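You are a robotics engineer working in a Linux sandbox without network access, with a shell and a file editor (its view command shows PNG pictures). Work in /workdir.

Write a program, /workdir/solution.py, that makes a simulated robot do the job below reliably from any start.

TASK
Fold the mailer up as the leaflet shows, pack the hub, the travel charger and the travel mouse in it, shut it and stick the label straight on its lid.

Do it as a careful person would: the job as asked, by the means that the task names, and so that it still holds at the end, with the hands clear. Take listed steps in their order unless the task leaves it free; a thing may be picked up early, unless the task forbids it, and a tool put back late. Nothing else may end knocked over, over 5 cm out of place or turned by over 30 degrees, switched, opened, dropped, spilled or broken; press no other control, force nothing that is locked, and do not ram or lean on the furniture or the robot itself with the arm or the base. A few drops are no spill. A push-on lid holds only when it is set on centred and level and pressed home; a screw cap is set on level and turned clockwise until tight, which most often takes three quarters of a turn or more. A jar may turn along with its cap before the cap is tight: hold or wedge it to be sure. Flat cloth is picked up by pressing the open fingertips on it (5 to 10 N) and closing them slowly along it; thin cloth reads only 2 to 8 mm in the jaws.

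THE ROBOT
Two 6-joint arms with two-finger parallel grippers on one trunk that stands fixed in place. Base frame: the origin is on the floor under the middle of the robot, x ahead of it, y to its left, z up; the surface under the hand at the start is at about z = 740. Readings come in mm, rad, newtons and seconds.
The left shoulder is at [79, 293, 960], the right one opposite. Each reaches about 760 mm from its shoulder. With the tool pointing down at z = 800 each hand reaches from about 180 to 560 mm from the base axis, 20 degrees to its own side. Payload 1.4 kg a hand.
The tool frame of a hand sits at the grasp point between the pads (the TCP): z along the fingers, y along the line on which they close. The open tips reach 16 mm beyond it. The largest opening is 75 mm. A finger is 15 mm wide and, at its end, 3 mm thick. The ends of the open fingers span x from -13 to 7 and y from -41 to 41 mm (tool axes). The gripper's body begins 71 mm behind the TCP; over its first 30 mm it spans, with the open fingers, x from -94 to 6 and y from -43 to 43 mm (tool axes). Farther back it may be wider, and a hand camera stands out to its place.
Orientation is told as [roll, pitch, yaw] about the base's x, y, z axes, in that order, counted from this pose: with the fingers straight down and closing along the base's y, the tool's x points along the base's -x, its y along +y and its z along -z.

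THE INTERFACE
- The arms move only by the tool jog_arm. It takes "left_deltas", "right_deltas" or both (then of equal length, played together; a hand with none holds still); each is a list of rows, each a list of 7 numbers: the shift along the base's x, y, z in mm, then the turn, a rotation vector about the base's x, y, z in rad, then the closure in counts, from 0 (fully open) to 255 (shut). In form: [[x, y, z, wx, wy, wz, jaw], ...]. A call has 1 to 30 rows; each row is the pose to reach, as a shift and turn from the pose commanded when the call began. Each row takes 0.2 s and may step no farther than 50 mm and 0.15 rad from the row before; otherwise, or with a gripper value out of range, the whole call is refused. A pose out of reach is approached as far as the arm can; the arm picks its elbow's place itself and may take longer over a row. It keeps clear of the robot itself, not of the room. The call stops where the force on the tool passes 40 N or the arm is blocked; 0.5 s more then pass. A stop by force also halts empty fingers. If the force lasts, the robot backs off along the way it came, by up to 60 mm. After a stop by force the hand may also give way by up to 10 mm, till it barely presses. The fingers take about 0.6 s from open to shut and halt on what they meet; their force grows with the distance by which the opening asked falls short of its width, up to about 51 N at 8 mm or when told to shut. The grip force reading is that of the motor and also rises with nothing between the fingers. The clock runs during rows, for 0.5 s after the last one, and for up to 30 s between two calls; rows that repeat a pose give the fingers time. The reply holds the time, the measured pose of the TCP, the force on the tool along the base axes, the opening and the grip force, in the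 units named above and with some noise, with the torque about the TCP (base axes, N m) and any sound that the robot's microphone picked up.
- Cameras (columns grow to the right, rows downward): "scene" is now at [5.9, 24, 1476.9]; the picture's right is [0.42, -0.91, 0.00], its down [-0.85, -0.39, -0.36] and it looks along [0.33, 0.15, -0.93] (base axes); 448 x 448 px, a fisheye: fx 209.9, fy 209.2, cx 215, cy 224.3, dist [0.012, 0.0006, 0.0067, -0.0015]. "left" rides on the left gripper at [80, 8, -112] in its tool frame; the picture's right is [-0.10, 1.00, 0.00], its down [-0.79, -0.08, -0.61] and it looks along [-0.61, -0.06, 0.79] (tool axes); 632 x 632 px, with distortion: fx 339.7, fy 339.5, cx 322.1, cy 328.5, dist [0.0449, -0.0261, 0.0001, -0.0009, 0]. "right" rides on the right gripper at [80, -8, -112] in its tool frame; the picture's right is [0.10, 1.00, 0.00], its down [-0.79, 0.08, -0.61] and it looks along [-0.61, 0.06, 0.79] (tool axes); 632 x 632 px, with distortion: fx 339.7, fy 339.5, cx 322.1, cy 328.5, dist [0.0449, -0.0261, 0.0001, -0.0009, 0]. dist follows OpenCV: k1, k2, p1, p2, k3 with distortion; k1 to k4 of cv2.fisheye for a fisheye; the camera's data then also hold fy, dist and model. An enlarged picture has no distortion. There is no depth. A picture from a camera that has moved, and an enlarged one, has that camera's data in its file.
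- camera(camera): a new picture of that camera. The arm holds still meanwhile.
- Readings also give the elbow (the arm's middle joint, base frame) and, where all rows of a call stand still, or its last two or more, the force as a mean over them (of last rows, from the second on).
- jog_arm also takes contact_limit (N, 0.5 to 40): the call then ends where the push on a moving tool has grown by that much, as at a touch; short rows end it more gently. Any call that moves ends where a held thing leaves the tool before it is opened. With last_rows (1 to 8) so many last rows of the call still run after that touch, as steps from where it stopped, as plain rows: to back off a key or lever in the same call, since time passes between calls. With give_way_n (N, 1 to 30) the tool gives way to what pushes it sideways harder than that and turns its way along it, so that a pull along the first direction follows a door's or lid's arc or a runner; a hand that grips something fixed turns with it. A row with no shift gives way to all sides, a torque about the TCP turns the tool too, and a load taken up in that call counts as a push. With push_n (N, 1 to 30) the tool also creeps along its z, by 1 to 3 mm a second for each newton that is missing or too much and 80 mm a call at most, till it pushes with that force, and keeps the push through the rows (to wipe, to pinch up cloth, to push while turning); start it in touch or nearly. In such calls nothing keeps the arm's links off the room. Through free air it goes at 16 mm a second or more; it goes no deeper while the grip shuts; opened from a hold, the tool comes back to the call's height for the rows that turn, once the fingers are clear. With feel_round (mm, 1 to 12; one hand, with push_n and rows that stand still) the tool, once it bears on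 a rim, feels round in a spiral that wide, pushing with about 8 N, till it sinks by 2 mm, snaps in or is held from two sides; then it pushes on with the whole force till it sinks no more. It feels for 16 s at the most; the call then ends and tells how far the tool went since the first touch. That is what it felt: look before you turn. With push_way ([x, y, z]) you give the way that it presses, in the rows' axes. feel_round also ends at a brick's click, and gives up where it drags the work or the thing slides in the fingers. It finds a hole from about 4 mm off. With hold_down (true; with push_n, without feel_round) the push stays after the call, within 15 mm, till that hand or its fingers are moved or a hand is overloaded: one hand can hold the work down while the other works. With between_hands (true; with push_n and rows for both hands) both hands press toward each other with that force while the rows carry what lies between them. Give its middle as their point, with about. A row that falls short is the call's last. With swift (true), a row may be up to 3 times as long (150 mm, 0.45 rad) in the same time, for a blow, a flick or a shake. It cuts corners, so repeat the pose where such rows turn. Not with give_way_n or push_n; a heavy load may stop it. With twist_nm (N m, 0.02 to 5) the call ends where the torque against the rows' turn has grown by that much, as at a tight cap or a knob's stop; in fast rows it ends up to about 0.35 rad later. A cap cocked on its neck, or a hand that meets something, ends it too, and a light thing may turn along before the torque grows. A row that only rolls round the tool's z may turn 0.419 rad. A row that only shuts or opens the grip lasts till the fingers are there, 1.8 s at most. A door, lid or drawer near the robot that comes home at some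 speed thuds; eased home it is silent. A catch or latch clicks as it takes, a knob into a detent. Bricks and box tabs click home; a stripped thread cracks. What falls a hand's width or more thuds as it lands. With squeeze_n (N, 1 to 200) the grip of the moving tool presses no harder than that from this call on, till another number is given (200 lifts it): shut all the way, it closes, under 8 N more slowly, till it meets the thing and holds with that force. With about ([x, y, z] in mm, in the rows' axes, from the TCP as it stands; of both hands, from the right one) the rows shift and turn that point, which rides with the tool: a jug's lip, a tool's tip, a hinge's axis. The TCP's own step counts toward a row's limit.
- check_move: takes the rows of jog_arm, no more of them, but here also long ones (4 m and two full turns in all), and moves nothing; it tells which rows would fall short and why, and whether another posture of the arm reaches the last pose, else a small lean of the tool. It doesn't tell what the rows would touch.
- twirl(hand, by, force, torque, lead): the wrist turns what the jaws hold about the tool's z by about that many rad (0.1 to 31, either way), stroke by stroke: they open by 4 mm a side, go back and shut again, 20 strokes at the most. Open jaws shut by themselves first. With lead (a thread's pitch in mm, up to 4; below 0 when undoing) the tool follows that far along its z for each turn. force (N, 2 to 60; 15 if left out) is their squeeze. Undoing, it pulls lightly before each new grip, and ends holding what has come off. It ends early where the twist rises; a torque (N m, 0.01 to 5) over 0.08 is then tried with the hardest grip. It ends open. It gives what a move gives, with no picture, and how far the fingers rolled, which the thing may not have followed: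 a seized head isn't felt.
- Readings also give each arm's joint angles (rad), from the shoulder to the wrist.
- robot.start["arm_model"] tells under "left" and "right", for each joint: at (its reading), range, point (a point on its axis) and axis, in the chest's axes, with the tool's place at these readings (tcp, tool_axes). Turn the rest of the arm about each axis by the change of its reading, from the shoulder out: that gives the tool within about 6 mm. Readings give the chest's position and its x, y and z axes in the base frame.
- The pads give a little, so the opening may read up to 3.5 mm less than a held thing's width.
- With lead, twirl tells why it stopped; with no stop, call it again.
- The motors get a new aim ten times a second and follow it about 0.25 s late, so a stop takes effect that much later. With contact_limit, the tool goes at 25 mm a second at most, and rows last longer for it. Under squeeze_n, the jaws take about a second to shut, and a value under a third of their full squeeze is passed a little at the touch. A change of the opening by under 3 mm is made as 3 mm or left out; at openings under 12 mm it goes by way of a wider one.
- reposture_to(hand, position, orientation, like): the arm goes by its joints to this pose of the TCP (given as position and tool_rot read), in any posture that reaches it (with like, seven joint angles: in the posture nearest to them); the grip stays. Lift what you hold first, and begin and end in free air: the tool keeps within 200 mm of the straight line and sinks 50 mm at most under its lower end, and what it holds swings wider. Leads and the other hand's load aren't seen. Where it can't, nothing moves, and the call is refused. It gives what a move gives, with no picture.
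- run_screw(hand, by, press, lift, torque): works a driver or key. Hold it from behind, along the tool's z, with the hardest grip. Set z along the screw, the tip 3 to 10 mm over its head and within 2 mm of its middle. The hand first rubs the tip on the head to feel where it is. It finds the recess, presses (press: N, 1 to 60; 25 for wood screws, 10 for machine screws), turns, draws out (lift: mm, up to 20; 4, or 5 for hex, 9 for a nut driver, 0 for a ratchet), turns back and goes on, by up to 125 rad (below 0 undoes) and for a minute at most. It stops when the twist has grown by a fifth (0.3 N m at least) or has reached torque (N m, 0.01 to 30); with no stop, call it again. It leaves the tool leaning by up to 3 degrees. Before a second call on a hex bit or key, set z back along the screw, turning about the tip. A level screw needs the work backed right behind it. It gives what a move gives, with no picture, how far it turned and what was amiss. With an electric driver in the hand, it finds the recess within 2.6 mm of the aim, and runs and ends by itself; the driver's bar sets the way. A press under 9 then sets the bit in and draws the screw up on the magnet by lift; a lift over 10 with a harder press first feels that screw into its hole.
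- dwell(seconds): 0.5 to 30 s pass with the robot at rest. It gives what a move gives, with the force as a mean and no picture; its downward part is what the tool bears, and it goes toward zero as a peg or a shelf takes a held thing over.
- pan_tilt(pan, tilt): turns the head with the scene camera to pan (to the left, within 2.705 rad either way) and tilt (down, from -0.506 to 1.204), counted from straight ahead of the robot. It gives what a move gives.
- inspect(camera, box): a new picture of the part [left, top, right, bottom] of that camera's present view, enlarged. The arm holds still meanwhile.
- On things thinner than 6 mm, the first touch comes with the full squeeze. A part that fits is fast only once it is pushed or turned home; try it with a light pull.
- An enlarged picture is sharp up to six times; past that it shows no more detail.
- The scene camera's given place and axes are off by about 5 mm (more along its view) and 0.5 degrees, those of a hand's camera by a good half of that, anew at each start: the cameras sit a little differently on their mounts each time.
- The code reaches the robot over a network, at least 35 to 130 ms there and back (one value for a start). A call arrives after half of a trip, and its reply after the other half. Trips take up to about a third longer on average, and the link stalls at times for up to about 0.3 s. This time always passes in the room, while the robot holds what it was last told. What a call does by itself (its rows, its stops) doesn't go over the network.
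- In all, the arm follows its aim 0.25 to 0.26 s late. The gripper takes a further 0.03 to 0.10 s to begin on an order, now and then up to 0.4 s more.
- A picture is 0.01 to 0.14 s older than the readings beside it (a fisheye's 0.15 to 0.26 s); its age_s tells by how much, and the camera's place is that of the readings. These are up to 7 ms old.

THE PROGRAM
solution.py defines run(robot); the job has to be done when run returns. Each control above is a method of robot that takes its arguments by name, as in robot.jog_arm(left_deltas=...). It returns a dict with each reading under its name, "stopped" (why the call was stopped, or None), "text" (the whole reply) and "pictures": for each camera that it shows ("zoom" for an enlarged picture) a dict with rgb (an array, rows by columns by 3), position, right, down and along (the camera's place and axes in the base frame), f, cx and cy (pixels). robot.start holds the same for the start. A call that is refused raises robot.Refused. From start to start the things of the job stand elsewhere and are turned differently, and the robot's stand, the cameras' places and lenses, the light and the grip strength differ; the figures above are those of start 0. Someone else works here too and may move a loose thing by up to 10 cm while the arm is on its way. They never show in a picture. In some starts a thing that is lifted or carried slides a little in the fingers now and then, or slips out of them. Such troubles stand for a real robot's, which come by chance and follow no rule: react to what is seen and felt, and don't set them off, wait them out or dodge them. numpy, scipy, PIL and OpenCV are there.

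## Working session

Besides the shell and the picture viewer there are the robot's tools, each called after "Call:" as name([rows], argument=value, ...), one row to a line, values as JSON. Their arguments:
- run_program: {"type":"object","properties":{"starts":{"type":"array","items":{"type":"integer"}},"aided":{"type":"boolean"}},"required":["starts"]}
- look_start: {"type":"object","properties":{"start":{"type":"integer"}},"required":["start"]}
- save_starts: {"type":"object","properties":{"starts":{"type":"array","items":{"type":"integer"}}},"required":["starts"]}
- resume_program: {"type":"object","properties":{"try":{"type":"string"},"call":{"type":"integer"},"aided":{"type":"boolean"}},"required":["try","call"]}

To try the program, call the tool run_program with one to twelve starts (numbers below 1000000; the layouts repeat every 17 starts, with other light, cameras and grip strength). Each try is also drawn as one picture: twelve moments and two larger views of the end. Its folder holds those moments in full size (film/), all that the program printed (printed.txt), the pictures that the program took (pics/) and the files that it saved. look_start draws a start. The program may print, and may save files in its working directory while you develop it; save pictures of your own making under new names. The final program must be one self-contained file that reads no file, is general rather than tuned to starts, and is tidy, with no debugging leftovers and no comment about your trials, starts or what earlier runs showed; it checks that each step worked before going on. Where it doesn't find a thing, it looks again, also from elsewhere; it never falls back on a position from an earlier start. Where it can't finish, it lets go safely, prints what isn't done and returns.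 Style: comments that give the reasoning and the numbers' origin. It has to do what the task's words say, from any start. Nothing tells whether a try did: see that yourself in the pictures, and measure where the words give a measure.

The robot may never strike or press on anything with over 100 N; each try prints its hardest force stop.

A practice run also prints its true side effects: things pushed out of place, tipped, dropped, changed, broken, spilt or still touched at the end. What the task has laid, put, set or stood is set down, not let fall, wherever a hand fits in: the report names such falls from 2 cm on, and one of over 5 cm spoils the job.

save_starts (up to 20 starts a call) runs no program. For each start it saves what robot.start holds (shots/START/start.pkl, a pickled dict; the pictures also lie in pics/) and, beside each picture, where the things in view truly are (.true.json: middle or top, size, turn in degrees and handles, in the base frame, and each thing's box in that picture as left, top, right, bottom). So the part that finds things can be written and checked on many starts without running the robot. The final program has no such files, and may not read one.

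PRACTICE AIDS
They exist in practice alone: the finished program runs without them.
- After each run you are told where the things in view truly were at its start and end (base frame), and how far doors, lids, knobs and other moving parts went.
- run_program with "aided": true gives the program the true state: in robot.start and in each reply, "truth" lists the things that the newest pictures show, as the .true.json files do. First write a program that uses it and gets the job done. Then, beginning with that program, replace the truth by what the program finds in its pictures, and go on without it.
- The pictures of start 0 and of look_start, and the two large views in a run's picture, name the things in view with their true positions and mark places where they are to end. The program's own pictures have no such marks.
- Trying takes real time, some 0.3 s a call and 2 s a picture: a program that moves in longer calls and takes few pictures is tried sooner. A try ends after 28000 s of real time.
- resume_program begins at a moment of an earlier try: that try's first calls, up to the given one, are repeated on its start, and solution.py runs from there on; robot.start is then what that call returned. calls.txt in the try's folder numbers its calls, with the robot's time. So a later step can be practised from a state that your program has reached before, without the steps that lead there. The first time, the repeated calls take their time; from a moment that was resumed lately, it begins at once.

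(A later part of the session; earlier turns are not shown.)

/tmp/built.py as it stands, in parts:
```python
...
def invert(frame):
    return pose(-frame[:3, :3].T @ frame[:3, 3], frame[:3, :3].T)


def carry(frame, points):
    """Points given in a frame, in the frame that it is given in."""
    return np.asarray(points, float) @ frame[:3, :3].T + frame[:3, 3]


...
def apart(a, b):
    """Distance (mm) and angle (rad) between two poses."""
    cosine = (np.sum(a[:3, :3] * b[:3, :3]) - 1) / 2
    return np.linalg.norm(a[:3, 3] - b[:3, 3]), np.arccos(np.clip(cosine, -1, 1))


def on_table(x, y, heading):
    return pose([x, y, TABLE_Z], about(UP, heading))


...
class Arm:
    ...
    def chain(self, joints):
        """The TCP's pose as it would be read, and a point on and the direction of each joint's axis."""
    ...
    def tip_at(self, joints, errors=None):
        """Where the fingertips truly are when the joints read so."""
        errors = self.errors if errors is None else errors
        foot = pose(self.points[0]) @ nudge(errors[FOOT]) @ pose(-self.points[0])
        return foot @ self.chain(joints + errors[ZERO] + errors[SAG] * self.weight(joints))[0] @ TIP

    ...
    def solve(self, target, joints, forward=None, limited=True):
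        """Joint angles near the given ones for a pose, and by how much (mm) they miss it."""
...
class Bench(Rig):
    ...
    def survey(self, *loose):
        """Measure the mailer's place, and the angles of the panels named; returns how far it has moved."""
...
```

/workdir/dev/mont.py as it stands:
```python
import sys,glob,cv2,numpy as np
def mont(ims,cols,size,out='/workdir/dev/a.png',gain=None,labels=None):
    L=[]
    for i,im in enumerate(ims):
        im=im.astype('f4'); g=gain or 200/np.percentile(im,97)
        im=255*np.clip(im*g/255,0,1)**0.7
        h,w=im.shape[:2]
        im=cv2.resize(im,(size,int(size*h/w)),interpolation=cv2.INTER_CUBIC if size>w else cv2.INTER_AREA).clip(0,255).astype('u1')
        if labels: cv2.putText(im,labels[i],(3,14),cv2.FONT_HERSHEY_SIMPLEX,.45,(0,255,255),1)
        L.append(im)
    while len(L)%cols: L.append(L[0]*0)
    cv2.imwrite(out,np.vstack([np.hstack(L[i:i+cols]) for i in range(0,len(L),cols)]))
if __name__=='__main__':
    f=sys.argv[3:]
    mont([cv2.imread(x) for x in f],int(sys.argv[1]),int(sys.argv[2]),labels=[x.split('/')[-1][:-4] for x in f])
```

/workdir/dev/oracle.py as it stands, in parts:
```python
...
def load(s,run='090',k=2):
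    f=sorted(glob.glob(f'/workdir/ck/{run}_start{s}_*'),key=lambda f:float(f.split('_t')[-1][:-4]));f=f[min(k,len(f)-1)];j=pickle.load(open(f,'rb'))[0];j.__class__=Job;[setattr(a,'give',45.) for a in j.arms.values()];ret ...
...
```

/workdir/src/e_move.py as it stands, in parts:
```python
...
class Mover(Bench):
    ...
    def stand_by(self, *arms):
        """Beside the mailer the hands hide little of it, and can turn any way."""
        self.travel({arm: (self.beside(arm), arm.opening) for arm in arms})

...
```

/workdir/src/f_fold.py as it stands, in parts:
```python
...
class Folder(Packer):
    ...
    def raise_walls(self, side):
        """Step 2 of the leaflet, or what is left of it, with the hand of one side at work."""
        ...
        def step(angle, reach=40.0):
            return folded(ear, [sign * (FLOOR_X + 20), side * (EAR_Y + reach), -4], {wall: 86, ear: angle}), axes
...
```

```bash
cd /workdir
for s in 107 114; do echo == $s; grep -m1 note runs/107_start$s/log.txt | cut -c1-200; awk '/--- 3/{f=1} f' runs/107_start$s/log.txt | cut -c1-230 | head -32; done
```

```text
== 107
[127] note -1 -1 (238.00,[229.5 -10.    0. ]) (123.00,[345.  60.   5.]) (207.00,[365. 120.   0.]) (50.00,[355. -10.   0.]) (0.00,[355. -10.   0.])
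--- 3 the front and back walls [309] t=352.7
[325] survey [343.5  54.    6.8] err[-1.7  0.8 -0.5] 0.99 floor:4 back:16 | box 356,55,742 h7 B~13 F~-0
[325] dragged [343.5  54.    6.8] [345.  60.   5.]
[329] under: box 357,56,754 h7 TILT 13 B=13 F~13 Lo=2 Ro=2 | r off [-0.6 -0.3 -0.6] F [ 0 -1  1] g71.6
[331] gripped: box 386,59,792 h7 TILT 62 B=61 F=5 Lo=2 Ro=2 | r off [-2.4 -2.1 -4.4] F [0 4 0] g2.6
[334] over: box 355,55,741 h7 B~0 F=138 RFe=-3 | r off [-4.  -0.8 -4.1] F [-6 -1 10] g24.4
[335] over: box 355,55,741 h7 B~0 F=142 RFe=-9 | r off [-3. -1. -3.] F [-5  0 19] g24.6
[336] over: box 355,55,741 h7 B~0 F=144 RFe=-14 | r off [-2.4 -1.1 -2. ] F [-3  3 26] g24.6
[338] free: box 356,55,748 h7 TILT 7 B=7 F=90 Lo=1 RFe=-18 Ro=1 | r off [ 0.1 -1.9 -3.8] F [2 3 0] g75.1
[341] cranked: box 386,59,792 h7 TILT 63 B=62 F=90 Lo=2 RFe=-18 Ro=2 | r off [-6.6 -0.8 -1. ] F [-4 -2  0] g75.1
[343] gripped: box 362,56,768 h7 TILT 27 B=27 F=77 Lo=2 RFe=-18 Ro=2 | r off [ 0.1 -0.1 -1. ] F [-2 -2  0] g2.6
[348] lid up: box 356,53,742 h7 B~27 F=85 LFe=-18 RFe=-18 | r off [ 0.2 -1.6 -3. ] F [ 1  0 -2] g29.6
[351] trouble the right hand can't reach [592.  16. 762.]: box 356,53,742 h7 B~27 F=85 LFe=-18 RFe=-18 | l off [-3.1  0.3 -0.9] F [ 1  5 25] g0.0 | r off [ 0.2 -1.6 -3. ] F [ 1  0 -2] g29.6
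[358] survey [381.   56.5   6.8] err[28.8  4.3 -0.5] 0.91 back:-10 | box 363,54,768 h7 TILT 28 B~-1 F~113 LFe=-18 RFe=-18
[359] survey [381.   57.5   7. ] err[28.8  5.3 -0.3] 0.91 back:-11 | box 363,54,768 h7 TILT 28 B~-1 F~113 LFe=-18 RFe=-18
[360] survey [381.   55.5   7. ] err[28.8  3.3 -0.3] 0.91 back:-10 | box 363,54,768 h7 TILT 28 B~-1 F~113 LFe=-18 RFe=-18
[367] trouble the right hand can't reach [628. -49. 842.]: box 357,53,742 h7 B~28 F~85 LFe=-18 RFe=-18 | l off [-4.7  1.4 -1.5] F [ 2  4 26] g0.0 | r off [-1.1 -2.5 -3.2] F [ 0 -1  0] g74.5
[374] survey [347.5  51.5   7.4] err[ 1.3  0.3 -0.9] 0.99 back:26 | box 357,53,742 h8 B~28 F~85 LFe=-18 RFe=-18
[375] survey [347.5  51.5   7.4] err[ 1.3  0.3 -0.9] 0.99 back:26 | box 357,53,742 h8 B~28 F~85 LFe=-18 RFe=-18
[376] survey [347.5  51.    7.4] err[ 1.3 -0.2 -0.9] 0.99 back:26 | box 357,53,742 h8 B~28 F~85 LFe=-18 RFe=-18
EXC Stuck("the right hand can't reach [602. -26. 762.]") [('sol', 5), ('har', 147), ('e_m', 129), ('i_j', 82), ('f_f', 210), ('f_f', 190), ('f_f', 59), ('c_a', 252), ('c_a', 159)]
[383] exc: box 357,53,742 h8 B~28 F~85 LFe=-18 RFe=-18
[383] exc: box 357,53,742 h8 B~28 F~85 LFe=-18 RFe=-18 | l off [-3.5  1.2 -1.3] F [ 1  4 27] g0.0 | r off [-0.  -0.5 -1.1] F [0 0 0] g74.5
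[array([  6.5, 199.2,   1.5]), array([ -71.7, -203. ,  108.9])]
== 114
[154] note -1 -1 (604.00,[203.  10.   0.]) (73.00,[365. -20.  -5.]) (23.00,[365. -20.  -5.]) (79.00,[365. -30.  -5.]) (50.00,[355. -10.   0.])
--- 3 the front and back walls [319] t=384.4
[321] note tight right [ 221.4 -172.1] [ 392.  -209.8] 65
[322] note tight right [ 220.9 -117.1] [ 397.2 -155. ] 30
[323] note tight right [ 220.9 -117.1] [ 397.2 -155. ] 65
[337] survey [374.  -22.5  -7.4] err[-5.9  0.6  0.3] 0.98 floor:12 back:14 | box 381,-19,747 h-8 TILT 6 B~0 F~6
[337] dragged [374.  -22.5  -7.4] [365. -20.  -5.]
[349] survey [370.  -20.5  -6.2] err[-3.8  0.6 -0.5] 0.98 floor:7 back:14 | box 375,-17,742 h-6 B~6 F~-0
[349] dragged [370.  -20.5  -6.2] [365. -20.  -5.]
[353] trouble the left hand can't reach [469.  11. 790.]: box 375,-17,742 h-6 B~6 F~-0 | l off [-1.4  1.  -0.5] F [0 0 0] g74.5 | r off [-1.9 -3.6 -2. ] F [0 0 1] g75.0
[359] survey [371.  -20.5  -6.2] err[-2.8  0.6 -0.5] 0.98 floor:6 back:12 | box 375,-17,742 h-6 B~6 F~-0
[363] trouble the left hand can't reach [470.  11. 790.]: box 375,-17,742 h-6 B~6 F~-0 | l off [1.  2.7 1.6] F [-1  0  0] g74.5 | r off [ 1.4 -1.8 -1.2] F [-1  0  0] g75.0
[369] survey [371.  -21.   -6.2] err[-2.8  0.1 -0.5] 0.98 floor:6 back:12 | box 375,-17,742 h-6 B~6 F~-0
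EXC Stuck("the left hand can't reach [470.  10. 790.]") [('sol', 5), ('har', 147), ('e_m', 129), ('i_j', 82), ('f_f', 204), ('e_m', 100), ('e_m', 93), ('c_a', 159)]
[373] exc: box 375,-17,742 h-6 B~6 F~-0
[373] exc: box 375,-17,742 h-6 B~6 F~-0 | l off [-1.7  4.   2.6] F [0 0 1] g74.5 | r off [-0.4 -1.5 -2.5] F [-1  0  0] g75.0
[array([-69.1, 207.9, 112.6]), array([ -22.5, -215.1,  107.5])]
```

```bash
cd /workdir/dev; cat > t73.py <<'E'
from oracle import *
np.set_printoptions(precision=2)
orig=Arm.reach
def reach(s,t,q):
    r=orig(s,t,q);m0=s.solve(t,q)[1]
    if m0>1: print('  ',s.name,t[:3,3].round(),'miss0 %.1f -> %.1f'%(m0,r[1]),r[0],'turn %.0f'%np.degrees(apart(t,s.tip_at(r[0]))[1]))
    return r
Arm.reach=reach
def run(j,step,place):
    twin=copy.copy(j);twin.place=np.array(place,float);twin.arms={s:copy.copy(a) for s,a in j.arms.items()}
    def play(plans,**_):
        for a,plan in plans.items():
            for q,p,o in plan: a.joints=a.goal=q;a.push=p;a.opening=o
        return 'click click'
    twin.play=play;twin.settle=twin.rest=twin.survey=twin.expect=twin.sight=lambda *_:True;twin.slip=lambda *_:None
    try: twin.stand_by(*twin.arms.values());step(twin);print('ok')
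    except Stuck as e: print(e)
j=load(107,'107',2);print(j.arms[1].low,j.arms[1].high);run(j,lambda t:t.raise_walls(-1),[343.5,54,6.8])
j=load(114,'107',2);run(j,lambda t:t.raise_walls(-1),[370,-20.5,-6.2]);run(j,lambda t:t.raise_walls(-1),[365,-20,-5])
E
python t73.py
```

```text
[-2.56 -1.52  0.05 -1.52  0.05 -2.04] [3.   2.04 3.03 1.52 3.09 2.04]
   right [597. -26. 762.] miss0 2.8 -> 0.7 [0.24 1.59 0.24 0.8  0.82 0.51] turn 1
   right [595.  -5. 762.] miss0 4.4 -> 1.9 [0.27 1.56 0.31 0.73 0.84 0.55] turn 1
   right [592.  16. 762.] miss0 13.2 -> 6.3 [0.31 1.56 0.31 0.71 0.86 0.59] turn 0
the right hand can't reach [592.  16. 762.]
   left [469.  11. 790.] miss0 7.9 -> 252.7 [ 0.4   2.04  0.05  1.52  0.76 -0.9 ] turn 20
the left hand can't reach [469.  11. 790.]
ok
```

```bash
cd /workdir/dev; cat > t74.py <<'E'
from oracle import *
j=load(107,'107',2);a=j.arms[1]
for e in np.arange(0,.75,.05):
    p=a.chain(np.array([0,1.5,e,.8,1.5,0]))[1];print('%.2f %.1f'%(e,np.linalg.norm(p[3]-p[1])),end='; ')
E
python t74.py; cd ..; grep -n "\.solve(\|\.reach(\|leeway\|\.give" src/*.py | cut -c1-170; cat src/g_shut.py
```

```text
0.00 512.5; 0.05 513.8; 0.10 514.9; 0.15 515.6; 0.20 516.1; 0.25 516.2; 0.30 515.9; 0.35 515.4; 0.40 514.5; 0.45 513.3; 0.50 511.8; 0.55 510.0; 0.60 507.9; 0.65 505.4; 0.70 502.6; src/c_arm.py:51:        self.give = 45.0                    # the miss (13 degrees) up to which a pose is taken less turned than asked
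src/c_arm.py:60:        self.joints = self.solve(self.reading, coarse, lambda q: self.chain(q)[0], limited=False)[0]
src/c_arm.py:109:            step = np.linalg.solve(slopes @ slopes.T + 25 * np.eye(6), slopes @ miss)
src/c_arm.py:117:        joints, miss = self.solve(target, joints)
src/c_arm.py:119:            if 1 < miss < self.give:
src/c_arm.py:120:                joints, miss = self.solve(pose(target[:3, 3], self.tip_at(joints)[:3, :3]), joints)
src/c_arm.py:127:        joints, miss = self.reach(target, seed)
src/c_arm.py:130:    def leeway(self, joints):
src/c_arm.py:157:                joints, miss = self.reach(blend(last[0], now[0], share), joints)
src/e_bench.py:43:                if arm.solve(target, arm.goal)[1] < 1:
src/e_bench.py:98:                if joints is not None and arm.leeway(joints) > 0.01:
src/e_move.py:52:    if joints is None or arm.leeway(joints) < 0.04 or off_plate(arm.chain(joints)[0], opening) < 12:
src/e_move.py:139:            arm.give = 0.0              # that is kept for when the mailer lies a little off the place
src/e_move.py:158:        leeway = min(arm.leeway(joints) for arm, joints, _, _ in moves)
src/e_move.py:161:        return 3000 * max(0, 0.05 - leeway) + 3 * max(0, 14 - plate) ** 2, points, moments
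src/e_move.py:235:            joints = arm.solve(target, joints)[0]
src/e_pack.py:80:        self.play({arm: arm.swing(arm.solve(pose(35 * UP) @ view, joints)[0], FULL_OPENING)})
src/e_pack.py:139:        self.play({arm: arm.swing(arm.solve(pose(height * UP) @ target, arm.posture(pose(45 * UP) @ target))[0])})
src/f_fold.py:80:            joints = arm.solve(target, arm.goal if joints is None else joints)[0]
# ---------------------------------------------------------------- the lid

TUCK_REST = 64.0                    # the tuck flap is left this springy: pressing on the front wall, it holds the lid
PRESSING = mirrored(LEFT, 70, 35, 105)      # axes of the left hand when it presses on the shut lid


def on_lid(panel, point, lid=0.0, fold=0.0):
    """Where a point of the lid, or of a flap folded on it, is when the tray stands."""
    return folded(panel, point, {panel: fold, "back": 90, "lid": lid})


def square_to(tilt, force):
    """A force on the outer face of a panel that leans forward from upright by a tilt."""
    return -force * np.array([cos(tilt), 0, sin(tilt)])


class Shutter(Folder):
    """Steps 6 and 7 of the leaflet."""

    def crease_tuck(self, arm):
        """Turn the tuck flap forward in the jaws. The wrist gives only 82 degrees, so the lid is tilted back too."""
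        side, lid = arm.side, self.folds.get("lid", 6) - 2

        def grip(tilt, lid, short=0.0):
            return self.spot(on_lid("tuck", [243 + short, side * 58, CARD / 2], lid, tilt - lid),
                             about([0, 1, 0], -tilt) @ mirrored(side, 90, 14, 90))
        self.move(arm, [grip(lid, lid, 55), grip(lid, lid)], 170, opening=60)
        self.move(arm, [grip(lid, lid)] * 4, 80, opening=[30, 0, 0, 0])
        trace(self, "gripped", arm)
        self.expect(self.has_card(arm), "the tuck flap isn't in the jaws")
        self.move(arm, [grip(*angles) for angles in [(30, 0), (55, -8), (72, -20), (82, -35)]], 130)
        self.rest(5)
        trace(self, "tuck", arm)
        self.move(arm, [grip(66, -18), *[grip(60, -5)] * 3, grip(60, -5, 45)], 170, opening=[0, 0, 30, 30, 30])
        self.folds = {**self.folds, "tuck": TUCK_REST, "lid": -8}
        trace(self, "free")

    def fold_wing(self, arm):
        """Turn a wing in the jaws, which spares the limp lid any push; then bend it far over with the outer finger."""
        side, lid = arm.side, self.folds.get("lid", 6) - 2

        def grip(angle, reach=26.0, opening=0.0, short=0.0):
            # The lid gives way backward by a degree for each 14 that the wing turns.
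            turned, tilt = -10 if opening else 90 - angle, lid - angle / 14
            return self.spot(on_lid(("wing", side), [178, side * (WING_Y + reach), CARD / 2], tilt, angle),
                             about([0, 1, 0], -tilt) @ mirrored(side, turned, 49, turned),
                             (0, side * opening / 2, short))
        if self.folds.get(("wing", side), 0) < 35:
            self.move(arm, [grip(0, short=60), grip(0)], 170, opening=60)
            self.settle(arm)
            self.move(arm, [grip(0)] * 4, 80, opening=[30, 0, 0, 0])
            trace(self, "gripped", arm)
            self.expect(self.has_card(arm), "the wing isn't in the jaws")
            self.move(arm, [grip(angle) for angle in (25, 50, 75, 100)], 170)
            self.folds = {**self.folds, ("wing", side): 55}
            # The finger gets clear of the wing first; else it sticks where it gripped, with too short a lever.
            self.move(arm, [grip(85, 26, 26), grip(50, 30, 26)], 70, opening=26)
        else:
            self.move(arm, [grip(50, 37, 26, 60)], 170, opening=26)
        angles = np.array([50, 75, 100, 115, 130, 148])
        pushes = np.c_[-cos(angles), -side * sin(angles), 0 * angles] * np.c_[np.interp(angles, [50, 100], [0, 2.8])]
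        self.move(arm, [grip(angle, 37, 26) for angle in angles], 60, self.in_room(pushes), 26)
        self.rest(8)
        trace(self, "wing", arm)
        self.move(arm, [grip(110, 37, 26), grip(70, 37, 26), grip(70, 37, 26, 45)], 150)
        self.folds = {**self.folds, ("wing", side): 85}
        trace(self, "free")

    def fold_flaps(self, goal):
        """Fold what isn't yet bent far enough: a wing under 85 degrees would come down on the side wall's rim."""
        for side in SIDES * 2:
            arm, holder = self.arms[side], self.arms[-side]
            wing, tuck = self.folds.get(("wing", side), 0) < 85, side == RIGHT and self.folds.get("tuck", 0) < 35
            if wing or tuck:
                self.grip_front(holder, goal)
                if wing:
                    self.fold_wing(arm)
                if tuck:
                    self.crease_tuck(arm)
                self.let_go(arm, 30, (0, side * 35, 5))
                self.let_go(holder)
                self.survey("lid", "tuck", ("wing", side))

    def tuck_in(self):
        """Lower the lid with one finger on it and one on the tuck flap, while the other hand backs the box."""
        arm, backer = self.arms[RIGHT], self.arms[LEFT]
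        axes, behind, ajar = hand(90, 16, 90), mirrored(LEFT, 0, 58, 98), self.folds["lid"] - 2
        way_in = [((85, 190, 90), behind), ((85, 20, 35), behind), ((66, -5, 25), behind)]

        def astride(lid, tuck, above=0.0):
            # With the tips 31 mm down each side of the square corner, the jaws are open by 43.
            return on_lid("tuck", [254.5, 0, 0], lid, tuck) + above * UP, max(lid - 40, 3) + above / 3, 43

        def lower(*angles):
            # The flap takes 1 N for each 9 degrees past its rest. A free lid holds the hand back by 3 mm at most.
            pushes = [square_to(lid + tuck, (tuck - TUCK_REST) / 9) + square_to(lid, 1.8) for lid, tuck in angles]
            self.lead(arm, FORWARD, axes, [astride(*pair) for pair in angles], 60, pushes)
            trace(self, "led", arm, backer)
            return self.lag(arm) @ FORWARD < 9
        self.stroke(backer, way_in, 170)
        steps = [((-20, -140, 220), 12, 43), astride(ajar, TUCK_REST, 28), astride(ajar, TUCK_REST, 12)]
        self.lead(arm, FORWARD, axes, steps, 170)
        self.settle(arm, backer)
        trace(self, "above")
        # By 48 degrees the wings have passed the rims.
        passed = lower((ajar + 3, 80), *((lid, 88) for lid in (5, 20, 35) if lid > ajar + 8), (48, 92))
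        if passed:
            self.move(backer, [backer.aim], push=self.in_room(2.5 * FORWARD))
            # The flap's edge passes inside the front wall only while the flap is bent beyond 104 degrees.
            lower((54, 102), (57, 113), (63, 113), (72, 108))
            # The hand rolls about its front fingertip, so that the other one presses the lid home.
            for x, z, lean, back, down in [(-54, 64, 20, 1.5, 6), (-60, 64, 8, 0, 7), (-64, 63, -5, 0, 12)]:
                self.lead(arm, FORWARD, axes, [((x, 0, z), lean, 43)], 50, (back, 0, -down))
                trace(self, "rolled", arm, backer)
            self.rest(9)
            trace(self, "home", *self.arms.values())
            self.folds = {**self.folds, "tuck": 90, "lid": 90}
        else:
            steps = [astride(25, 85), astride(ajar + 10, TUCK_REST, 12), astride(ajar + 5, TUCK_REST, 28)]
            self.lead(arm, FORWARD, axes, steps, 100)
            self.folds = {**self.folds, ("wing", LEFT): 80, ("wing", RIGHT): 80}
        self.move(backer, [backer.tip, *(self.spot(*step) for step in way_in[1::-1])], 150)
        self.unhold(arm)
        self.let_go(arm, 43)
        self.stand_by(backer)
        trace(self, "free")
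        self.expect(passed, "a wing catches on a side wall")

    def dab(self, x, y, force, height):
        """Press once on a point of the lid, coming down from a height over it."""
        steps = [((x, y, LID_Z + z), PRESSING) for z in (height, 0, 0, height)]
        self.stroke(self.arms[LEFT], steps, 100, np.outer([0, 0, -force, 0], UP))

    def shut(self, goal):
        if self.folds["lid"] < 45:
            self.fold_flaps(goal)
        if self.folds["lid"] < 75:
            self.tuck_in()
        else:                           # the flap is in but has stuck on its way; it slips on when pressed in turns
            self.stand_by(self.arms[LEFT])
            for y in (45, -45, 0) * 2:
                self.dab(-42, y, 10, 30)
            self.let_go(self.arms[LEFT], 0, (0, 50, 30))
            self.folds = {**self.folds, "lid": 90}
        self.survey()
        # From the head a half open lid has the same outline as a shut one, so a hand looks from the side.
        arm = self.arms[LEFT]
        self.park(self.arms[RIGHT])
        self.travel({arm: (self.spot((0, 200, 130), mirrored(LEFT, 90, 25, 90)), FULL_OPENING)})
        picture, brown = self.view_box(arm)
        self.folds = fit_mailer(picture, brown, self.place, self.folds, ["lid"])[1]
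        trace(self, "shut", picture, self.folds["lid"])
        self.expect(self.folds["lid"] > 86, "the lid doesn't stay shut")

    def view_box(self, arm):
        """A picture from a hand that has come to rest, and where it shows card."""
        self.rest()
        picture = self.look_from(arm)
        return picture, brownness(picture, table_colour(picture, placed(self.place, rectangle(-90, 90, -200, 150))))
```

```bash
cd /workdir; awk '/--- 7/{f=1} f' runs/107_start122/log.txt | sed -E 's/ [LR][FBoit][a-z]*=[-0-9]+//g' | grep -v "survey\|CHECK" | cut -c1-200 | head -70
```

```text
--- 7 packing the hub [440] t=697.6
[447] sight hub 0.56 [2.1 2.4 0.4] err[ 2.3 -0.1 -0.5]
[451] gripped: box 362,38,741 h6 B=89 F~90 | l off [-0.  -0.9  0.6] F [0 0 1] g33.3
[456] over: box 362,38,741 h6 B=89 F=90 Rw=-1 lid=6 tuck=1 | l off [-0.  -0.3 -0.8] F [0 1 0] g33.3
[460] down: box 362,38,743 h6 TILT 1 B=89 F=90 Rw=-1 lid=6 | l off [-1.4  0.5  0.3] F [-2  2  1] g33.3
--- 8 packing the travel charger [467] t=735.3
[474] sight travel charger 0.73 [ 0.6 -3.4  0.7] err[-0.2 -2.2  0. ]
[478] gripped: box 371,42,741 h2 F~90 | r off [-0.3 -0.9 -0.6] F [0 0 1] g43.7
[484] over: box 371,42,741 h2 B=89 F=90 Rw=-1 lid=5 | r off [-0.2 -0.2  0. ] F [-1 -2  0] g43.7
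[488] down: box 369,42,741 h2 B=89 F=90 Rw=-1 lid=5 | r off [0.4 0.4 0.8] F [-3 -3  5] g43.7
--- 9 packing the travel mouse [495] t=772.9
[502] sight travel mouse 0.47 [-4.   2.1 -4.3] err[-3.9  0.1  0.5]
[506] gripped: box 371,42,741 h2 B=89 F~90 lid=6 | l off [ 0.6 -1.1 -0.6] F [0 0 1] g54.4
[511] over: box 371,42,741 h2 B=89 F=90 lid=6 | l off [-0.  -0.4 -0.7] F [-1  2  0] g54.4
[515] down: box 376,43,741 h0 B=89 F=90 lid=6 | l off [ 1.  -1.1 -1.4] F [-3  2  1] g54.4
--- 10 the lid's flaps [522] t=807.4
[530] front gripped: box 363,29,742 h5 B=89 F=89 Rw=-1 lid=5 | r off [ 3.2 -0.5 -1.9] F [ 0  2 10] g2.6
[534] gripped: box 362,29,742 h5 B~89 F=89 | l off [ 0.1 -0.3 -0.8] F [0 0 0] g2.2
[538] wing: box 363,28,741 h4 B~88 F=89 Lw=154 lid=-1 | l off [1.1 4.3 0.6] F [-3  3  0] g26.3
[539] free: box 363,28,741 h4 B~89 F=89 Lw=91 lid=3
[550] front gripped: box 364,28,741 h5 B=89 F=90 Lw=91 lid=3 | l off [-0.8 -0.2 -1.7] F [-1  4 16] g2.6
[553] gripped: box 364,28,741 h5 B~89 F=90 Lw=91 | r off [ 0.1 -0.8 -0.8] F [0 0 1] g2.2
[557] wing: box 365,28,741 h5 B~88 F=90 Rw=152 lid=-2 | r off [ 0.2 -4.4 -0.4] F [-3 -4  0] g26.3
[558] free: box 365,28,742 h5 B~89 F=90 Lw=91 Rw=90 lid=2
[560] gripped: box 365,28,741 h5 B=89 F=90 Lw=91 Rw=90 lid=4 | r off [ 1.2  1.4 -1. ] F [-1  0  0] g2.2
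[562] tuck: box 365,28,741 h5 B=84 F=90 Rw=90 lid=-23 tuck=112 | r off [-1.1  0.7  1.8] F [-4 -1  3] g2.2
[563] free: box 365,28,742 h5 B=89 F=90 Lw=91 Rw=90 lid=-9 tuck=65
--- 11 shutting the lid [569] t=931.0
[572] above: box 364,27,741 h5 B=89 Lw=91 lid=-9 tuck=65
[573] led: box 364,27,741 h5 B=91 F=90 Lw=91 Rw=90 lid=47 tuck=94 | r off [-0.7 -1.  -2. ] F [0 2 4] g42.2 | l off [ 0.1 -0.9 -0. ] F [0 0 0] g0.0
[575] led: box 366,27,741 h6 B=91 F=90 Lw=91 Rw=90 lid=72 tuck=107 | r off [ 0.7 -0.7 -1. ] F [-2  0  2] g42.2 | l off [-1.6 -0.7  0.8] F [1 1 2] g0.0
[576] rolled: box 366,27,741 h6 B=91 F=90 Lw=91 Rw=90 lid=75 tuck=101 | r off [-0.3 -0.  -2. ] F [-1 -2  3] g42.2 | l off [-1.5 -0.6  0.7] F [0 1 0] g0.0
[577] rolled: box 366,27,741 h6 B=91 F=90 Lw=91 Rw=90 lid=80 tuck=98 | r off [ 2.1  0.1 -0.5] F [-4 -3 10] g42.2 | l off [-1.5 -0.6  0.7] F [0 0 0] g0.0
[578] rolled: box 366,27,741 h6 B=90 F=90 Lw=91 Rw=90 lid=81 tuck=97 | r off [ 4.2 -2.2  4.3] F [-3 -2 27] g41.8 | l off [-1.1 -0.7  0.7] F [1 0 0] g0.0
[579] home: box 366,27,741 h6 B=90 F=90 Lw=91 Rw=90 lid=81 tuck=97 | l off [-1.1 -0.7  0.7] F [1 0 1] g0.0 | r off [ 4.5 -2.   4.4] F [-3 -2 27] g41.8
[585] free: box 366,27,741 h6 F~90 Lw=91 Rw=90
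[590] shut 82.50: box 366,27,741 h6 B=90 F~90 Lw=91 lid=81 tuck=97
[593] trouble the lid doesn't stay shut: box 366,27,741 h6 B=90 F~90 Lw=91 lid=81 tuck=97 | l off [ 0.2 -1.  -0.5] F [2 0 0] g74.7 | r off [ 0.6  0.5 -3.2] F [ 0  0 -1] g75.1
   # 601 stopped in row 16 (left hand): the force on the tool passed its limit at 43 N (the readings are from after the stop); the commanded pose is now the measured one
   # 604 stopped in row 3 (left hand): the force on the tool passed its limit at 47 N (the readings are from after the stop); the commanded pose is now the measured one
[609] trouble a move ended early (stopped in row 3 (left hand): the force on the tool passed its limit at 47 N): box 363,27,741 h7 B=91 F=90 Lw=91 lid=80 tuck=98 | l off [ 0.1  0.2 -0.2] F [0 1 3] g0.
   # 617 stopped in row 15 (left hand): the force on the tool passed its limit at 43 N (the readings are from after the stop); the commanded pose is now the measured one
   # 620 stopped in row 3 (left hand): the force on the tool passed its limit at 42 N (the readings are from after the stop); the commanded pose is now the measured one
EXC Stuck('a move ended early (stopped in row 3 (left hand): the force on the tool passed its limit at 42 N)') [('sol', 5), ('har', 147), ('e_m', 129), ('i_j', 101), ('g_s', 142), ('g_s', 132), ('f_f'
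[625] exc: box 359,22,741 h9 B=91 F=90 Lw=91 lid=80 tuck=98
[625] exc: box 359,22,741 h9 B=91 F=90 Lw=91 lid=80 tuck=98 | l off [ 0.1  0.2 -0.2] F [0 2 2] g0.0 | r off [0.3 0.4 0.2] F [-1  0 -1] g75.1
[array([-48.6,  38.9,  78.4]), array([-176.6, -445.2,  252.4])]
```

```bash
cd /workdir; python dev/goods.py 107; cat dev/goods.py; ls runs/107_start122/snaps | grep png | awk -F_ '$1>=440' | tr '\n' ' '
```

```text
107_start108 | hub 38,-41,11 h0 t0 x[21,55] | arger -12,-44,14 h0 t0 x[-44,20] | mouse 7,44,15 h-2 t0 x[-42,55] [('90.00', '88')]
107_start110 | hub 38,-42,11 h0 t0 x[21,55] | arger -12,-41,14 h-2 t0 x[-44,21] | mouse 8,44,15 h-1 t0 x[-40,56] [('90.00', '88')]
107_start120 | hub 38,-39,11 h-1 t0 x[20,56] | arger -12,-44,14 h-1 t0 x[-44,21] | mouse 7,43,15 h1 t0 x[-40,55] [('90.00', '88')]
107_start121 | hub 39,-40,11 h0 t0 x[22,56] | arger -11,-45,14 h0 t0 x[-43,21] | mouse 7,46,15 h3 t0 x[-42,56] [('90.00', '88')]
107_start122 | hub 32,-41,11 h0 t0 x[15,49] | arger -22,-44,14 h1 t0 x[-54,10] | mouse 7,44,15 h1 t0 x[-41,55] [('82.50', '81')]
107_start124 | hub 38,-42,11 h0 t0 x[21,55] | arger -11,-43,14 h0 t0 x[-43,21] | mouse 7,44,15 h2 t0 x[-41,55] [('90.00', '88')]
107_start126 | hub 37,-41,11 h0 t0 x[20,54] | arger -12,-46,14 h0 t0 x[-44,20] | mouse 7,46,15 h1 t0 x[-41,55] [('90.00', '88')]
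107_start129 | hub 38,-42,11 h0 t0 x[21,55] | arger -11,-44,14 h0 t0 x[-43,21] | mouse 7,43,15 h2 t0 x[-41,55] [('90.00', '88')]
107_start131 | hub 38,-39,11 h0 t0 x[21,55] | arger -11,-43,14 h-1 t0 x[-44,21] | mouse 7,45,15 h0 t0 x[-40,55] [('90.00', '88')]
107_start133 | hub 38,-41,11 h0 t0 x[21,55] | arger -12,-43,14 h-1 t0 x[-44,21] | mouse 6,45,15 h1 t0 x[-42,54] [('90.00', '88')]
import sys;sys.path.insert(0,'/workdir/dev')
from harness import *
for r in [r for a in sys.argv[1:] for r in sorted(glob.glob(f'runs/{a}_*'))]:
    L=open(r+'/log.txt').read();m=re.search(r'--- 11 .*?\[(\d+)\]',L)
    if not m: continue
    for f in sorted(glob.glob(r+'/snaps/*survey.pkl'))[::-1]:
        if int(os.path.basename(f)[:4])>int(m[1]): continue
        T={t['name']:t for t in pickle.load(open(f,'rb'))['truth']}
        if all(g in T for g in GOODS): break
    b=T['mailer'];B=invert(on_table(*b['centre'][:2],b['yaw']+90));o=r[5:]
    for g in GOODS:
        t=T[g];p=carry(B,t['centre']);h=wrap(t['yaw']-b['yaw']-90+90*(g!='hub')-BERTHS[g].heading,180)
        c=footprint(g,[p[0],p[1],h+BERTHS[g].heading])
        o+=f" | {g[-5:]} {p[0]:.0f},{p[1]:.0f},{p[2]:.0f} h{h:.0f} t{t['tilt']} x[{c[:,0].min():.0f},{c[:,0].max():.0f}]"
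    s=re.findall(r'shut ([\d.]+).*lid=(\d+)',L);print(o,s)
0442_survey.png 0447_sight.png 0454_survey.png 0465_survey.png 0469_survey.png 0474_sight.png 0482_survey.png 0493_survey.png 0497_survey.png 0502_sight.png 0509_survey.png 0520_survey.png 0527_survey.png 0530_survey.png 0544_survey.png 0550_survey.png 0568_survey.png 0586_survey.png 0590_shut.png 0591_trouble.png 0592_trouble_l.png 0593_trouble_r.png 0599_survey.png 0607_trouble.png 0608_trouble_l.png 0609_trouble_r.png 0615_survey.png 0623_exc.png 0624_exc_l.png 0625_exc_r.png 
```

```bash
cd /workdir; cat > dev/t75.py <<'E'
import sys;sys.path.insert(0,'/workdir/dev')
from harness import *
r=sys.argv[1];n0=int(sys.argv[2])
for f in sorted(glob.glob(f'runs/{r}/snaps/*survey.pkl')):
    n=int(os.path.basename(f)[:4])
    if n<n0: continue
    T={t['name']:t for t in pickle.load(open(f,'rb'))['truth']};b=T['mailer'];B=invert(on_table(*b['centre'][:2],b['yaw']+90))
    print(n,b['centre'],b['yaw']+90,*[f"{g[-5:]} {carry(B,T[g]['centre']).round()} t{T[g]['tilt']}" for g in GOODS if g in T and abs(carry(B,T[g]['centre'])[1])<100])
E
python dev/t75.py 107_start122 450 | head -9; python dev/t75.py 105_start112 350 | head -6; python dev/mont.py 3 520 runs/107_start122/snaps/{0465,0493,0520}_survey.png
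```

```text
454 [362.0, 38.0, 741.0] 6.0
465 [371.0, 42.0, 741.0] 2.0 hub [ 32. -41.  11.] t0
469 [371.0, 42.0, 741.0] 2.0 hub [ 32. -41.  11.] t0
482 [371.0, 42.0, 741.0] 2.0 hub [ 32. -41.  11.] t0
493 [371.0, 42.0, 741.0] 2.0 hub [ 31. -41.  11.] t0 arger [-23. -44.  14.] t0
497 [371.0, 42.0, 741.0] 2.0 hub [ 31. -41.  11.] t0 arger [-23. -44.  14.] t0
509 [371.0, 42.0, 741.0] 2.0 hub [ 31. -41.  11.] t0 arger [-23. -44.  14.] t0
520 [376.0, 44.0, 741.0] -1.0 hub [ 32. -41.  11.] t0 arger [-21. -44.  14.] t0 mouse [ 7. 43. 15.] t0
527 [376.0, 44.0, 741.0] -1.0 hub [ 32. -41.  11.] t0 arger [-22. -44.  14.] t0 mouse [ 7. 43. 15.] t0
357 [357.0, -14.0, 741.0] -6.0 hub [ 29. -41.  11.] t0
361 [357.0, -14.0, 741.0] -6.0 hub [ 29. -41.  11.] t0
373 [357.0, -14.0, 741.0] -6.0 hub [ 29. -41.  11.] t0
385 [362.0, -14.0, 741.0] -6.0 hub [ 38. -41.  11.] t0 arger [-11. -46.  14.] t0
389 [362.0, -14.0, 741.0] -6.0 hub [ 38. -41.  11.] t0 arger [-11. -46.  14.] t0
401 [362.0, -14.0, 741.0] -6.0 hub [ 38. -41.  11.] t0 arger [-11. -46.  14.] t0
```

View /workdir/dev/a.png

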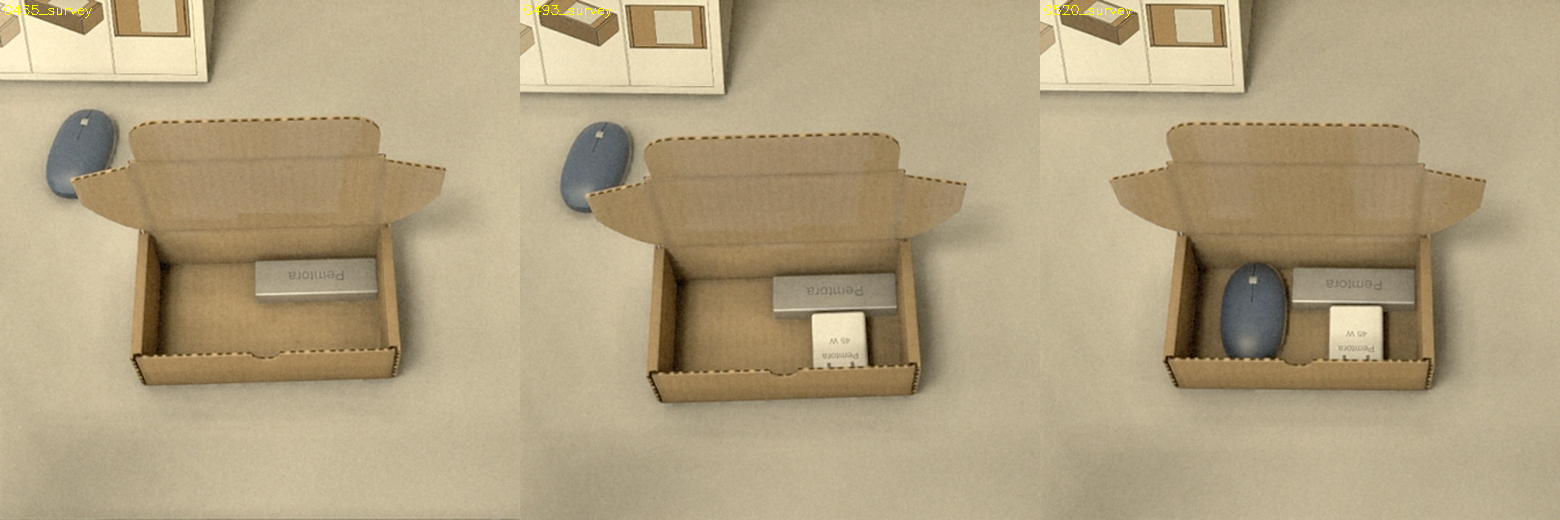

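```bash
cd /workdir; python dev/t75.py 105_start112 400 | head -12;  awk '/--- 9/,/--- 11/' runs/105_start112/log.txt | sed -E 's/ [LR][FBoit][a-z]*=[-0-9]+//g' | grep -v "survey\|CHECK" | cut -c1-170 | head -12; for s in 108 120 126; do python dev/t75.py 107_start$s 300 | grep hub | sed -n '1p;4p;7p;$p'; done
```

```text
401 [362.0, -14.0, 741.0] -6.0 hub [ 38. -41.  11.] t0 arger [-11. -46.  14.] t0
412 [367.0, -14.0, 741.0] -8.0 hub [ 38. -41.  11.] t0 arger [-12. -46.  14.] t0 mouse [ 7. 42. 15.] t0
419 [368.0, -14.0, 741.0] -8.0 hub [ 38. -41.  11.] t0 arger [-12. -46.  14.] t0 mouse [ 6. 42. 15.] t0
422 [345.0, -8.0, 742.0] -1.0 hub [ 38. -41.  12.] t0 arger [-11. -46.  14.] t0 mouse [ 7. 42. 15.] t0
435 [345.0, -8.0, 741.0] -1.0 hub [ 38. -42.  11.] t0 arger [-11. -46.  14.] t0 mouse [ 8. 42. 15.] t0
440 [344.0, -8.0, 742.0] 0.0 hub [ 37. -42.  12.] t0 arger [-12. -46.  14.] t0 mouse [ 7. 42. 15.] t0
458 [346.0, -8.0, 741.0] 1.0 hub [ 34. -42.  11.] t0 arger [-21. -48.  14.] t0 mouse [ 7. 41. 15.] t0
477 [343.0, -8.0, 741.0] 1.0 hub [ 36. -41.  11.] t0 arger [-20. -48.  14.] t0 mouse [ 7. 41. 15.] t0
484 [343.0, -8.0, 741.0] 1.0 hub [ 36. -41.  11.] t0 arger [-20. -48.  14.] t0 mouse [ 7. 41. 15.] t0
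547 [342.0, -8.0, 741.0] 1.0 hub [ 37. -41.  11.] t0 arger [-19. -48.  14.] t0 mouse [ 8. 41. 15.] t0
--- 9 packing the travel mouse [387] t=667.4
[394] sight travel mouse 0.45 [ 4.5  5.  -4. ] err[-2.3  2.   0.2]
[398] gripped: box 362,-14,741 h-6 B~89 F~90 Lw=-1 | l off [1.8 0.4 0.9] F [0 0 1] g54.4
[403] over: box 362,-14,741 h-6 B=89 F=90 Lw=-1 lid=6 | l off [-0.1  0.2 -0.1] F [-2  1  0] g54.1
[407] down: box 367,-14,741 h-8 B=89 F=90 Lw=-1 lid=6 | l off [ 1.2 -1.1  1.8] F [-3  2  1] g54.1
--- 10 the lid's flaps [414] t=702.4
[422] front gripped: box 345,-8,742 h-1 B=89 F=90 lid=5 | r off [ 2.9 -0.5 -1.3] F [ 1 -1 11] g2.4
[425] gripped: box 345,-8,742 h-1 B~89 F=90 | l off [ 0.9  0.  -0.4] F [0 0 0] g2.0
[429] wing: box 346,-9,741 h-2 B~88 F=90 Lw=156 lid=-2 | l off [1.6 1.5 1.9] F [-2  3  0] g26.2
[430] free: box 346,-9,742 h-1 B~89 F=90 Lw=93 lid=2
[440] front gripped: box 344,-8,742 h0 B=89 F=90 Lw=93 | l off [ 0.   0.4 -1.8] F [ 0  4 16] g2.4
[443] gripped: box 344,-8,741 h0 B~89 F=90 Lw=93 Rw=-1 | r off [ 0.9  0.1 -0.7] F [1 0 1] g2.0
419 [358.0, 17.0, 741.0] 3.0 hub [ 32. -41.  11.] t0
447 [361.0, 17.0, 741.0] 3.0 hub [ 38. -41.  11.] t0 arger [-10. -45.  14.] t0
474 [366.0, 18.0, 741.0] 1.0 hub [ 38. -41.  11.] t0 arger [-11. -44.  14.] t0 mouse [ 8. 44. 15.] t0
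611 [359.0, 14.0, 741.0] 5.0 hub [ 39. -42.  12.] t1 arger [-11. -44.  14.] t0 mouse [ 7. 43. 15.] t0
427 [368.0, -12.0, 741.0] -4.0 hub [ 32. -41.  11.] t0
455 [373.0, -12.0, 741.0] -4.0 hub [ 38. -40.  11.] t0 arger [-12. -45.  14.] t0
482 [376.0, -12.0, 741.0] -5.0 hub [ 38. -40.  11.] t0 arger [-12. -44.  14.] t0 mouse [ 6. 42. 15.] t0
621 [358.0, 6.0, 741.0] 2.0 hub [ 38. -39.  12.] t0 arger [-13. -44.  14.] t0 mouse [ 6. 43. 15.] t0
362 [355.0, -5.0, 741.0] -3.0 hub [ 29. -41.  11.] t0
390 [359.0, -5.0, 741.0] -3.0 hub [ 38. -40.  11.] t0 arger [-12. -45.  14.] t0
419 [362.0, -1.0, 741.0] -5.0 hub [ 39. -41.  11.] t0 arger [-11. -46.  14.] t0 mouse [ 7. 46. 15.] t0
555 [355.0, -2.0, 741.0] 0.0 hub [ 37. -42.  12.] t0 arger [-12. -48.  14.] t0 mouse [ 7. 45. 15.] t0
```

```bash
cd /workdir; awk '/--- 10/,/--- 11/' runs/105_start112/log.txt | sed -E 's/ [LR][FBoit][a-z]*=[-0-9]+//g' | grep -v "CHECK" | cut -c1-190 | tail -10; sed -n 444,458p runs/105_start112/calls.txt | tr '\n' ';'; echo; for d in runs/09[08]_* runs/10[257]_*; do python dev/t75.py $(basename $d) 200 2>/dev/null | grep arger | sed -E 's/.*arger \[ *([-0-9]+).*/\1/' | tr '\n' ' ' | sed "s/^/$(basename $d): /"; echo; done | grep :
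```

```text
[440] survey [345.5 -11.5   1.2] err[-2.4 -1.5  1.2] 0.85 lid:6 | box 344,-8,742 h0 B=89 F=90 Lw=93
[440] front gripped: box 344,-8,742 h0 B=89 F=90 Lw=93 | l off [ 0.   0.4 -1.8] F [ 0  4 16] g2.4
[443] gripped: box 344,-8,741 h0 B~89 F=90 Lw=93 Rw=-1 | r off [ 0.9  0.1 -0.7] F [1 0 1] g2.0
[447] wing: box 345,-7,741 h0 B~88 F=90 Rw=153 lid=-2 | r off [ 2.  -1.2  0.8] F [-2 -3  1] g26.2
[448] free: box 345,-7,742 h0 B~89 F=90 Lw=93 Rw=91
[450] gripped: box 345,-7,742 h0 B~90 F=90 Lw=93 Rw=91 lid=6 tuck=-1 | r off [-0.3  0.9  0.2] F [-2 -1  0] g2.0
[452] tuck: box 346,-7,741 h1 B~84 F=90 Rw=91 lid=-23 tuck=112 | r off [-0.1 -0.2  2.6] F [-4  0  3] g2.0
[453] free: box 346,-7,742 h1 B=89 F=90 Lw=93 Rw=91 tuck=65
[458] survey [346.  -11.    0.8] err[-3.9 -1.  -0.2] 0.87 lid:-8 tuck:40 Rwing:94 | box 346,-8,741 h1 F~90 Lw=93 Rw=91
--- 11 shutting the lid [459] t=825.6
444 778.3 s jog_arm;445 779.5 s jog_arm;446 782.0 s jog_arm;447 790.6 s dwell;448 792.0 s jog_arm;449 797.5 s jog_arm;450 799.4 s jog_arm;451 802.6 s jog_arm;452 808.2 s dwell;453 810.5 s jog_arm;454 812.1 s jog_arm;455 817.2 s jog_arm;456 819.9 s jog_arm;457 824.1 s jog_arm;458 824.2 s inspect;
090_start55: -19 -19 -19 -18 -19 -19 -18 -19 -19 -18 -18 -18 -18 -18 -18 -18 
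090_start59: -17 -17 -17 -17 -17 -17 -17 -17 -16 -16 -16 -16 -16 -16 -16 
090_start60: -17 -17 -17 -18 -17 -18 -17 -18 -18 -18 -18 -18 -14 -14 -14 -14 
090_start61: -14 -14 -14 -15 -15 -15 -15 -15 -15 -14 -14 -14 -14 
090_start64: -17 -17 -17 -17 -18 -18 -17 -17 -18 -18 -18 -18 -15 -15 -15 
090_start65: -20 -20 -20 -19 -19 -19 -19 -19 -19 -20 -20 -20 -18 -18 -18 -18 -18 -18 -18 -18 
090_start66: -18 -18 -18 -18 -17 -17 -18 -18 -18 -18 -18 -18 -18 -18 -18 -18 -18 -17 -17 -17 -17 
090_start67: -18 -18 -18 -17 -17 -17 -17 -17 -18 -18 -17 -17 -17 17 17 17 17 17 17 17 17 17 17 17 17 17 17 17 17 
098_start68: -15 -15 -15 -15 -16 -16 -16 -16 -15 -17 -17 -17 -17 
098_start69: -18 -18 -18 -18 -18 -17 -19 -18 -19 -18 -18 -18 
098_start70: -19 -19 -19 -18 -18 -18 -17 -18 -18 -18 -18 -18 -19 
098_start71: -18 -18 -18 -18 -19 -19 -19 -18 -19 -19 -19 -19 
098_start73: -17 -17 -17 -17 -18 -17 -17 -18 -18 -18 -18 -18 -18 
098_start74: -16 -16 -16 -17 -16 -17 -16 -16 -16 -17 -17 -17 
098_start75: -17 -17 -18 -17 -17 -18 -18 -17 -18 -18 -18 -18 
098_start76: -15 -15 -15 -15 -15 -15 -15 -15 -15 -16 -16 -15 -15 -14 -13 -13 
098_start80: -19 -19 -19 -19 -19 -19 -19 -18 -19 -19 -19 -19 
102_start102: -17 -17 -17 -17 -17 -18 -18 -18 -18 -18 -18 -18 -18 
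102_start103: -18 -18 -18 -18 -18 -17 -17 -17 -18 -17 -17 -18 
102_start104: -19 -19 -19 -18 -18 -19 -18 -18 -18 -18 -18 -19 -18 
102_start105: -15 -15 -15 -16 -16 -15 -16 -17 -16 -17 -17 -17 
102_start109: -17 -17 -17 -17 -18 -17 -17 -18 -17 -18 -18 -19 
102_start110: -17 -17 -17 -16 -17 -17 -16 -16 -16 -17 -18 -18 -18 -18 -18 -17 -17 -17 -17 -17 -17 -17 -17 -17 -17 -17 -17 -17 
102_start111: -21 -21 -21 -21 -21 -20 -21 -21 -21 -22 -21 -22 -22 -21 
102_start114: -18 -18 -18 -18 -17 -18 -18 -17 -18 -18 -19 -19 -19 -19 -19 
102_start115: -16 -16 -16 -16 -17 -17 -17 -17 -16 -16 -17 -17 -17 
102_start116: -17 -17 -17 -17 -18 -17 -17 -17 -17 -17 -17 -17 
105_start106: -14 -14 -14 -14 -14 -14 -14 -14 -14 -15 -15 -15 
105_start108: -12 -12 -12 -12 -12 -12 
105_start110: -14 -14 -14 -14 -14 -14 -14 -14 -14 -14 -14 -14 -14 -15 -15 
105_start111: -11 -11 -11 -12 -11 -11 -11 -11 -12 -12 -12 -12 -12 
105_start112: -11 -11 -11 -12 -12 -11 -11 -12 -21 -20 -20 -19 
105_start113: -16 -16 -16 -16 -16 -16 -16 -16 -15 -16 -15 -15 -15 
105_start115: -13 -13 -13 -14 -15 -13 -14 -14 -14 -14 -14 -14 -15 
105_start117: -11 -11 -11 -11 -11 -12 -11 -11 -11 -11 -12 -12 -12 
105_start118: -14 -14 -14 -14 -16 -15 -15 -15 -15 -16 -15 -16 -16 -16 
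105_start119: -13 -13 -13 -14 -14 -15 -14 -14 -14 -14 -16 -16 -16 
107_start108: -10 -10 -10 -11 -12 -12 -12 -11 -12 -12 -12 -11 
107_start110: -11 -11 -11 -12 -12 -11 -12 -11 -12 -12 -13 -13 -13 -13 
107_start120: -12 -12 -12 -12 -12 -11 -12 -12 -11 -12 -13 -13 -13 
107_start121: -11 -11 -11 -10 -12 -11 -11 -11 -11 -11 -12 -12 -12 -12 -12 -12 
107_start122: -23 -23 -23 -21 -22 -23 -22 -23 -22 -23 -23 -23 
107_start124: -11 -11 -11 -11 -11 -11 -11 -11 -11 -11 -11 -12 
107_start126: -12 -12 -12 -11 -12 -11 -11 -12 -12 -12 -12 -12 
107_start129: -11 -11 -11 -12 -12 -12 -12 -11 -12 -12 -11 -11 -11 -12 
107_start131: -11 -11 -11 -11 -11 -11 -12 -12 -11 -11 -11 -11 
107_start133: -11 -11 -11 -12 -12 -11 -12 -12 -12 -13 -13 -13 
```

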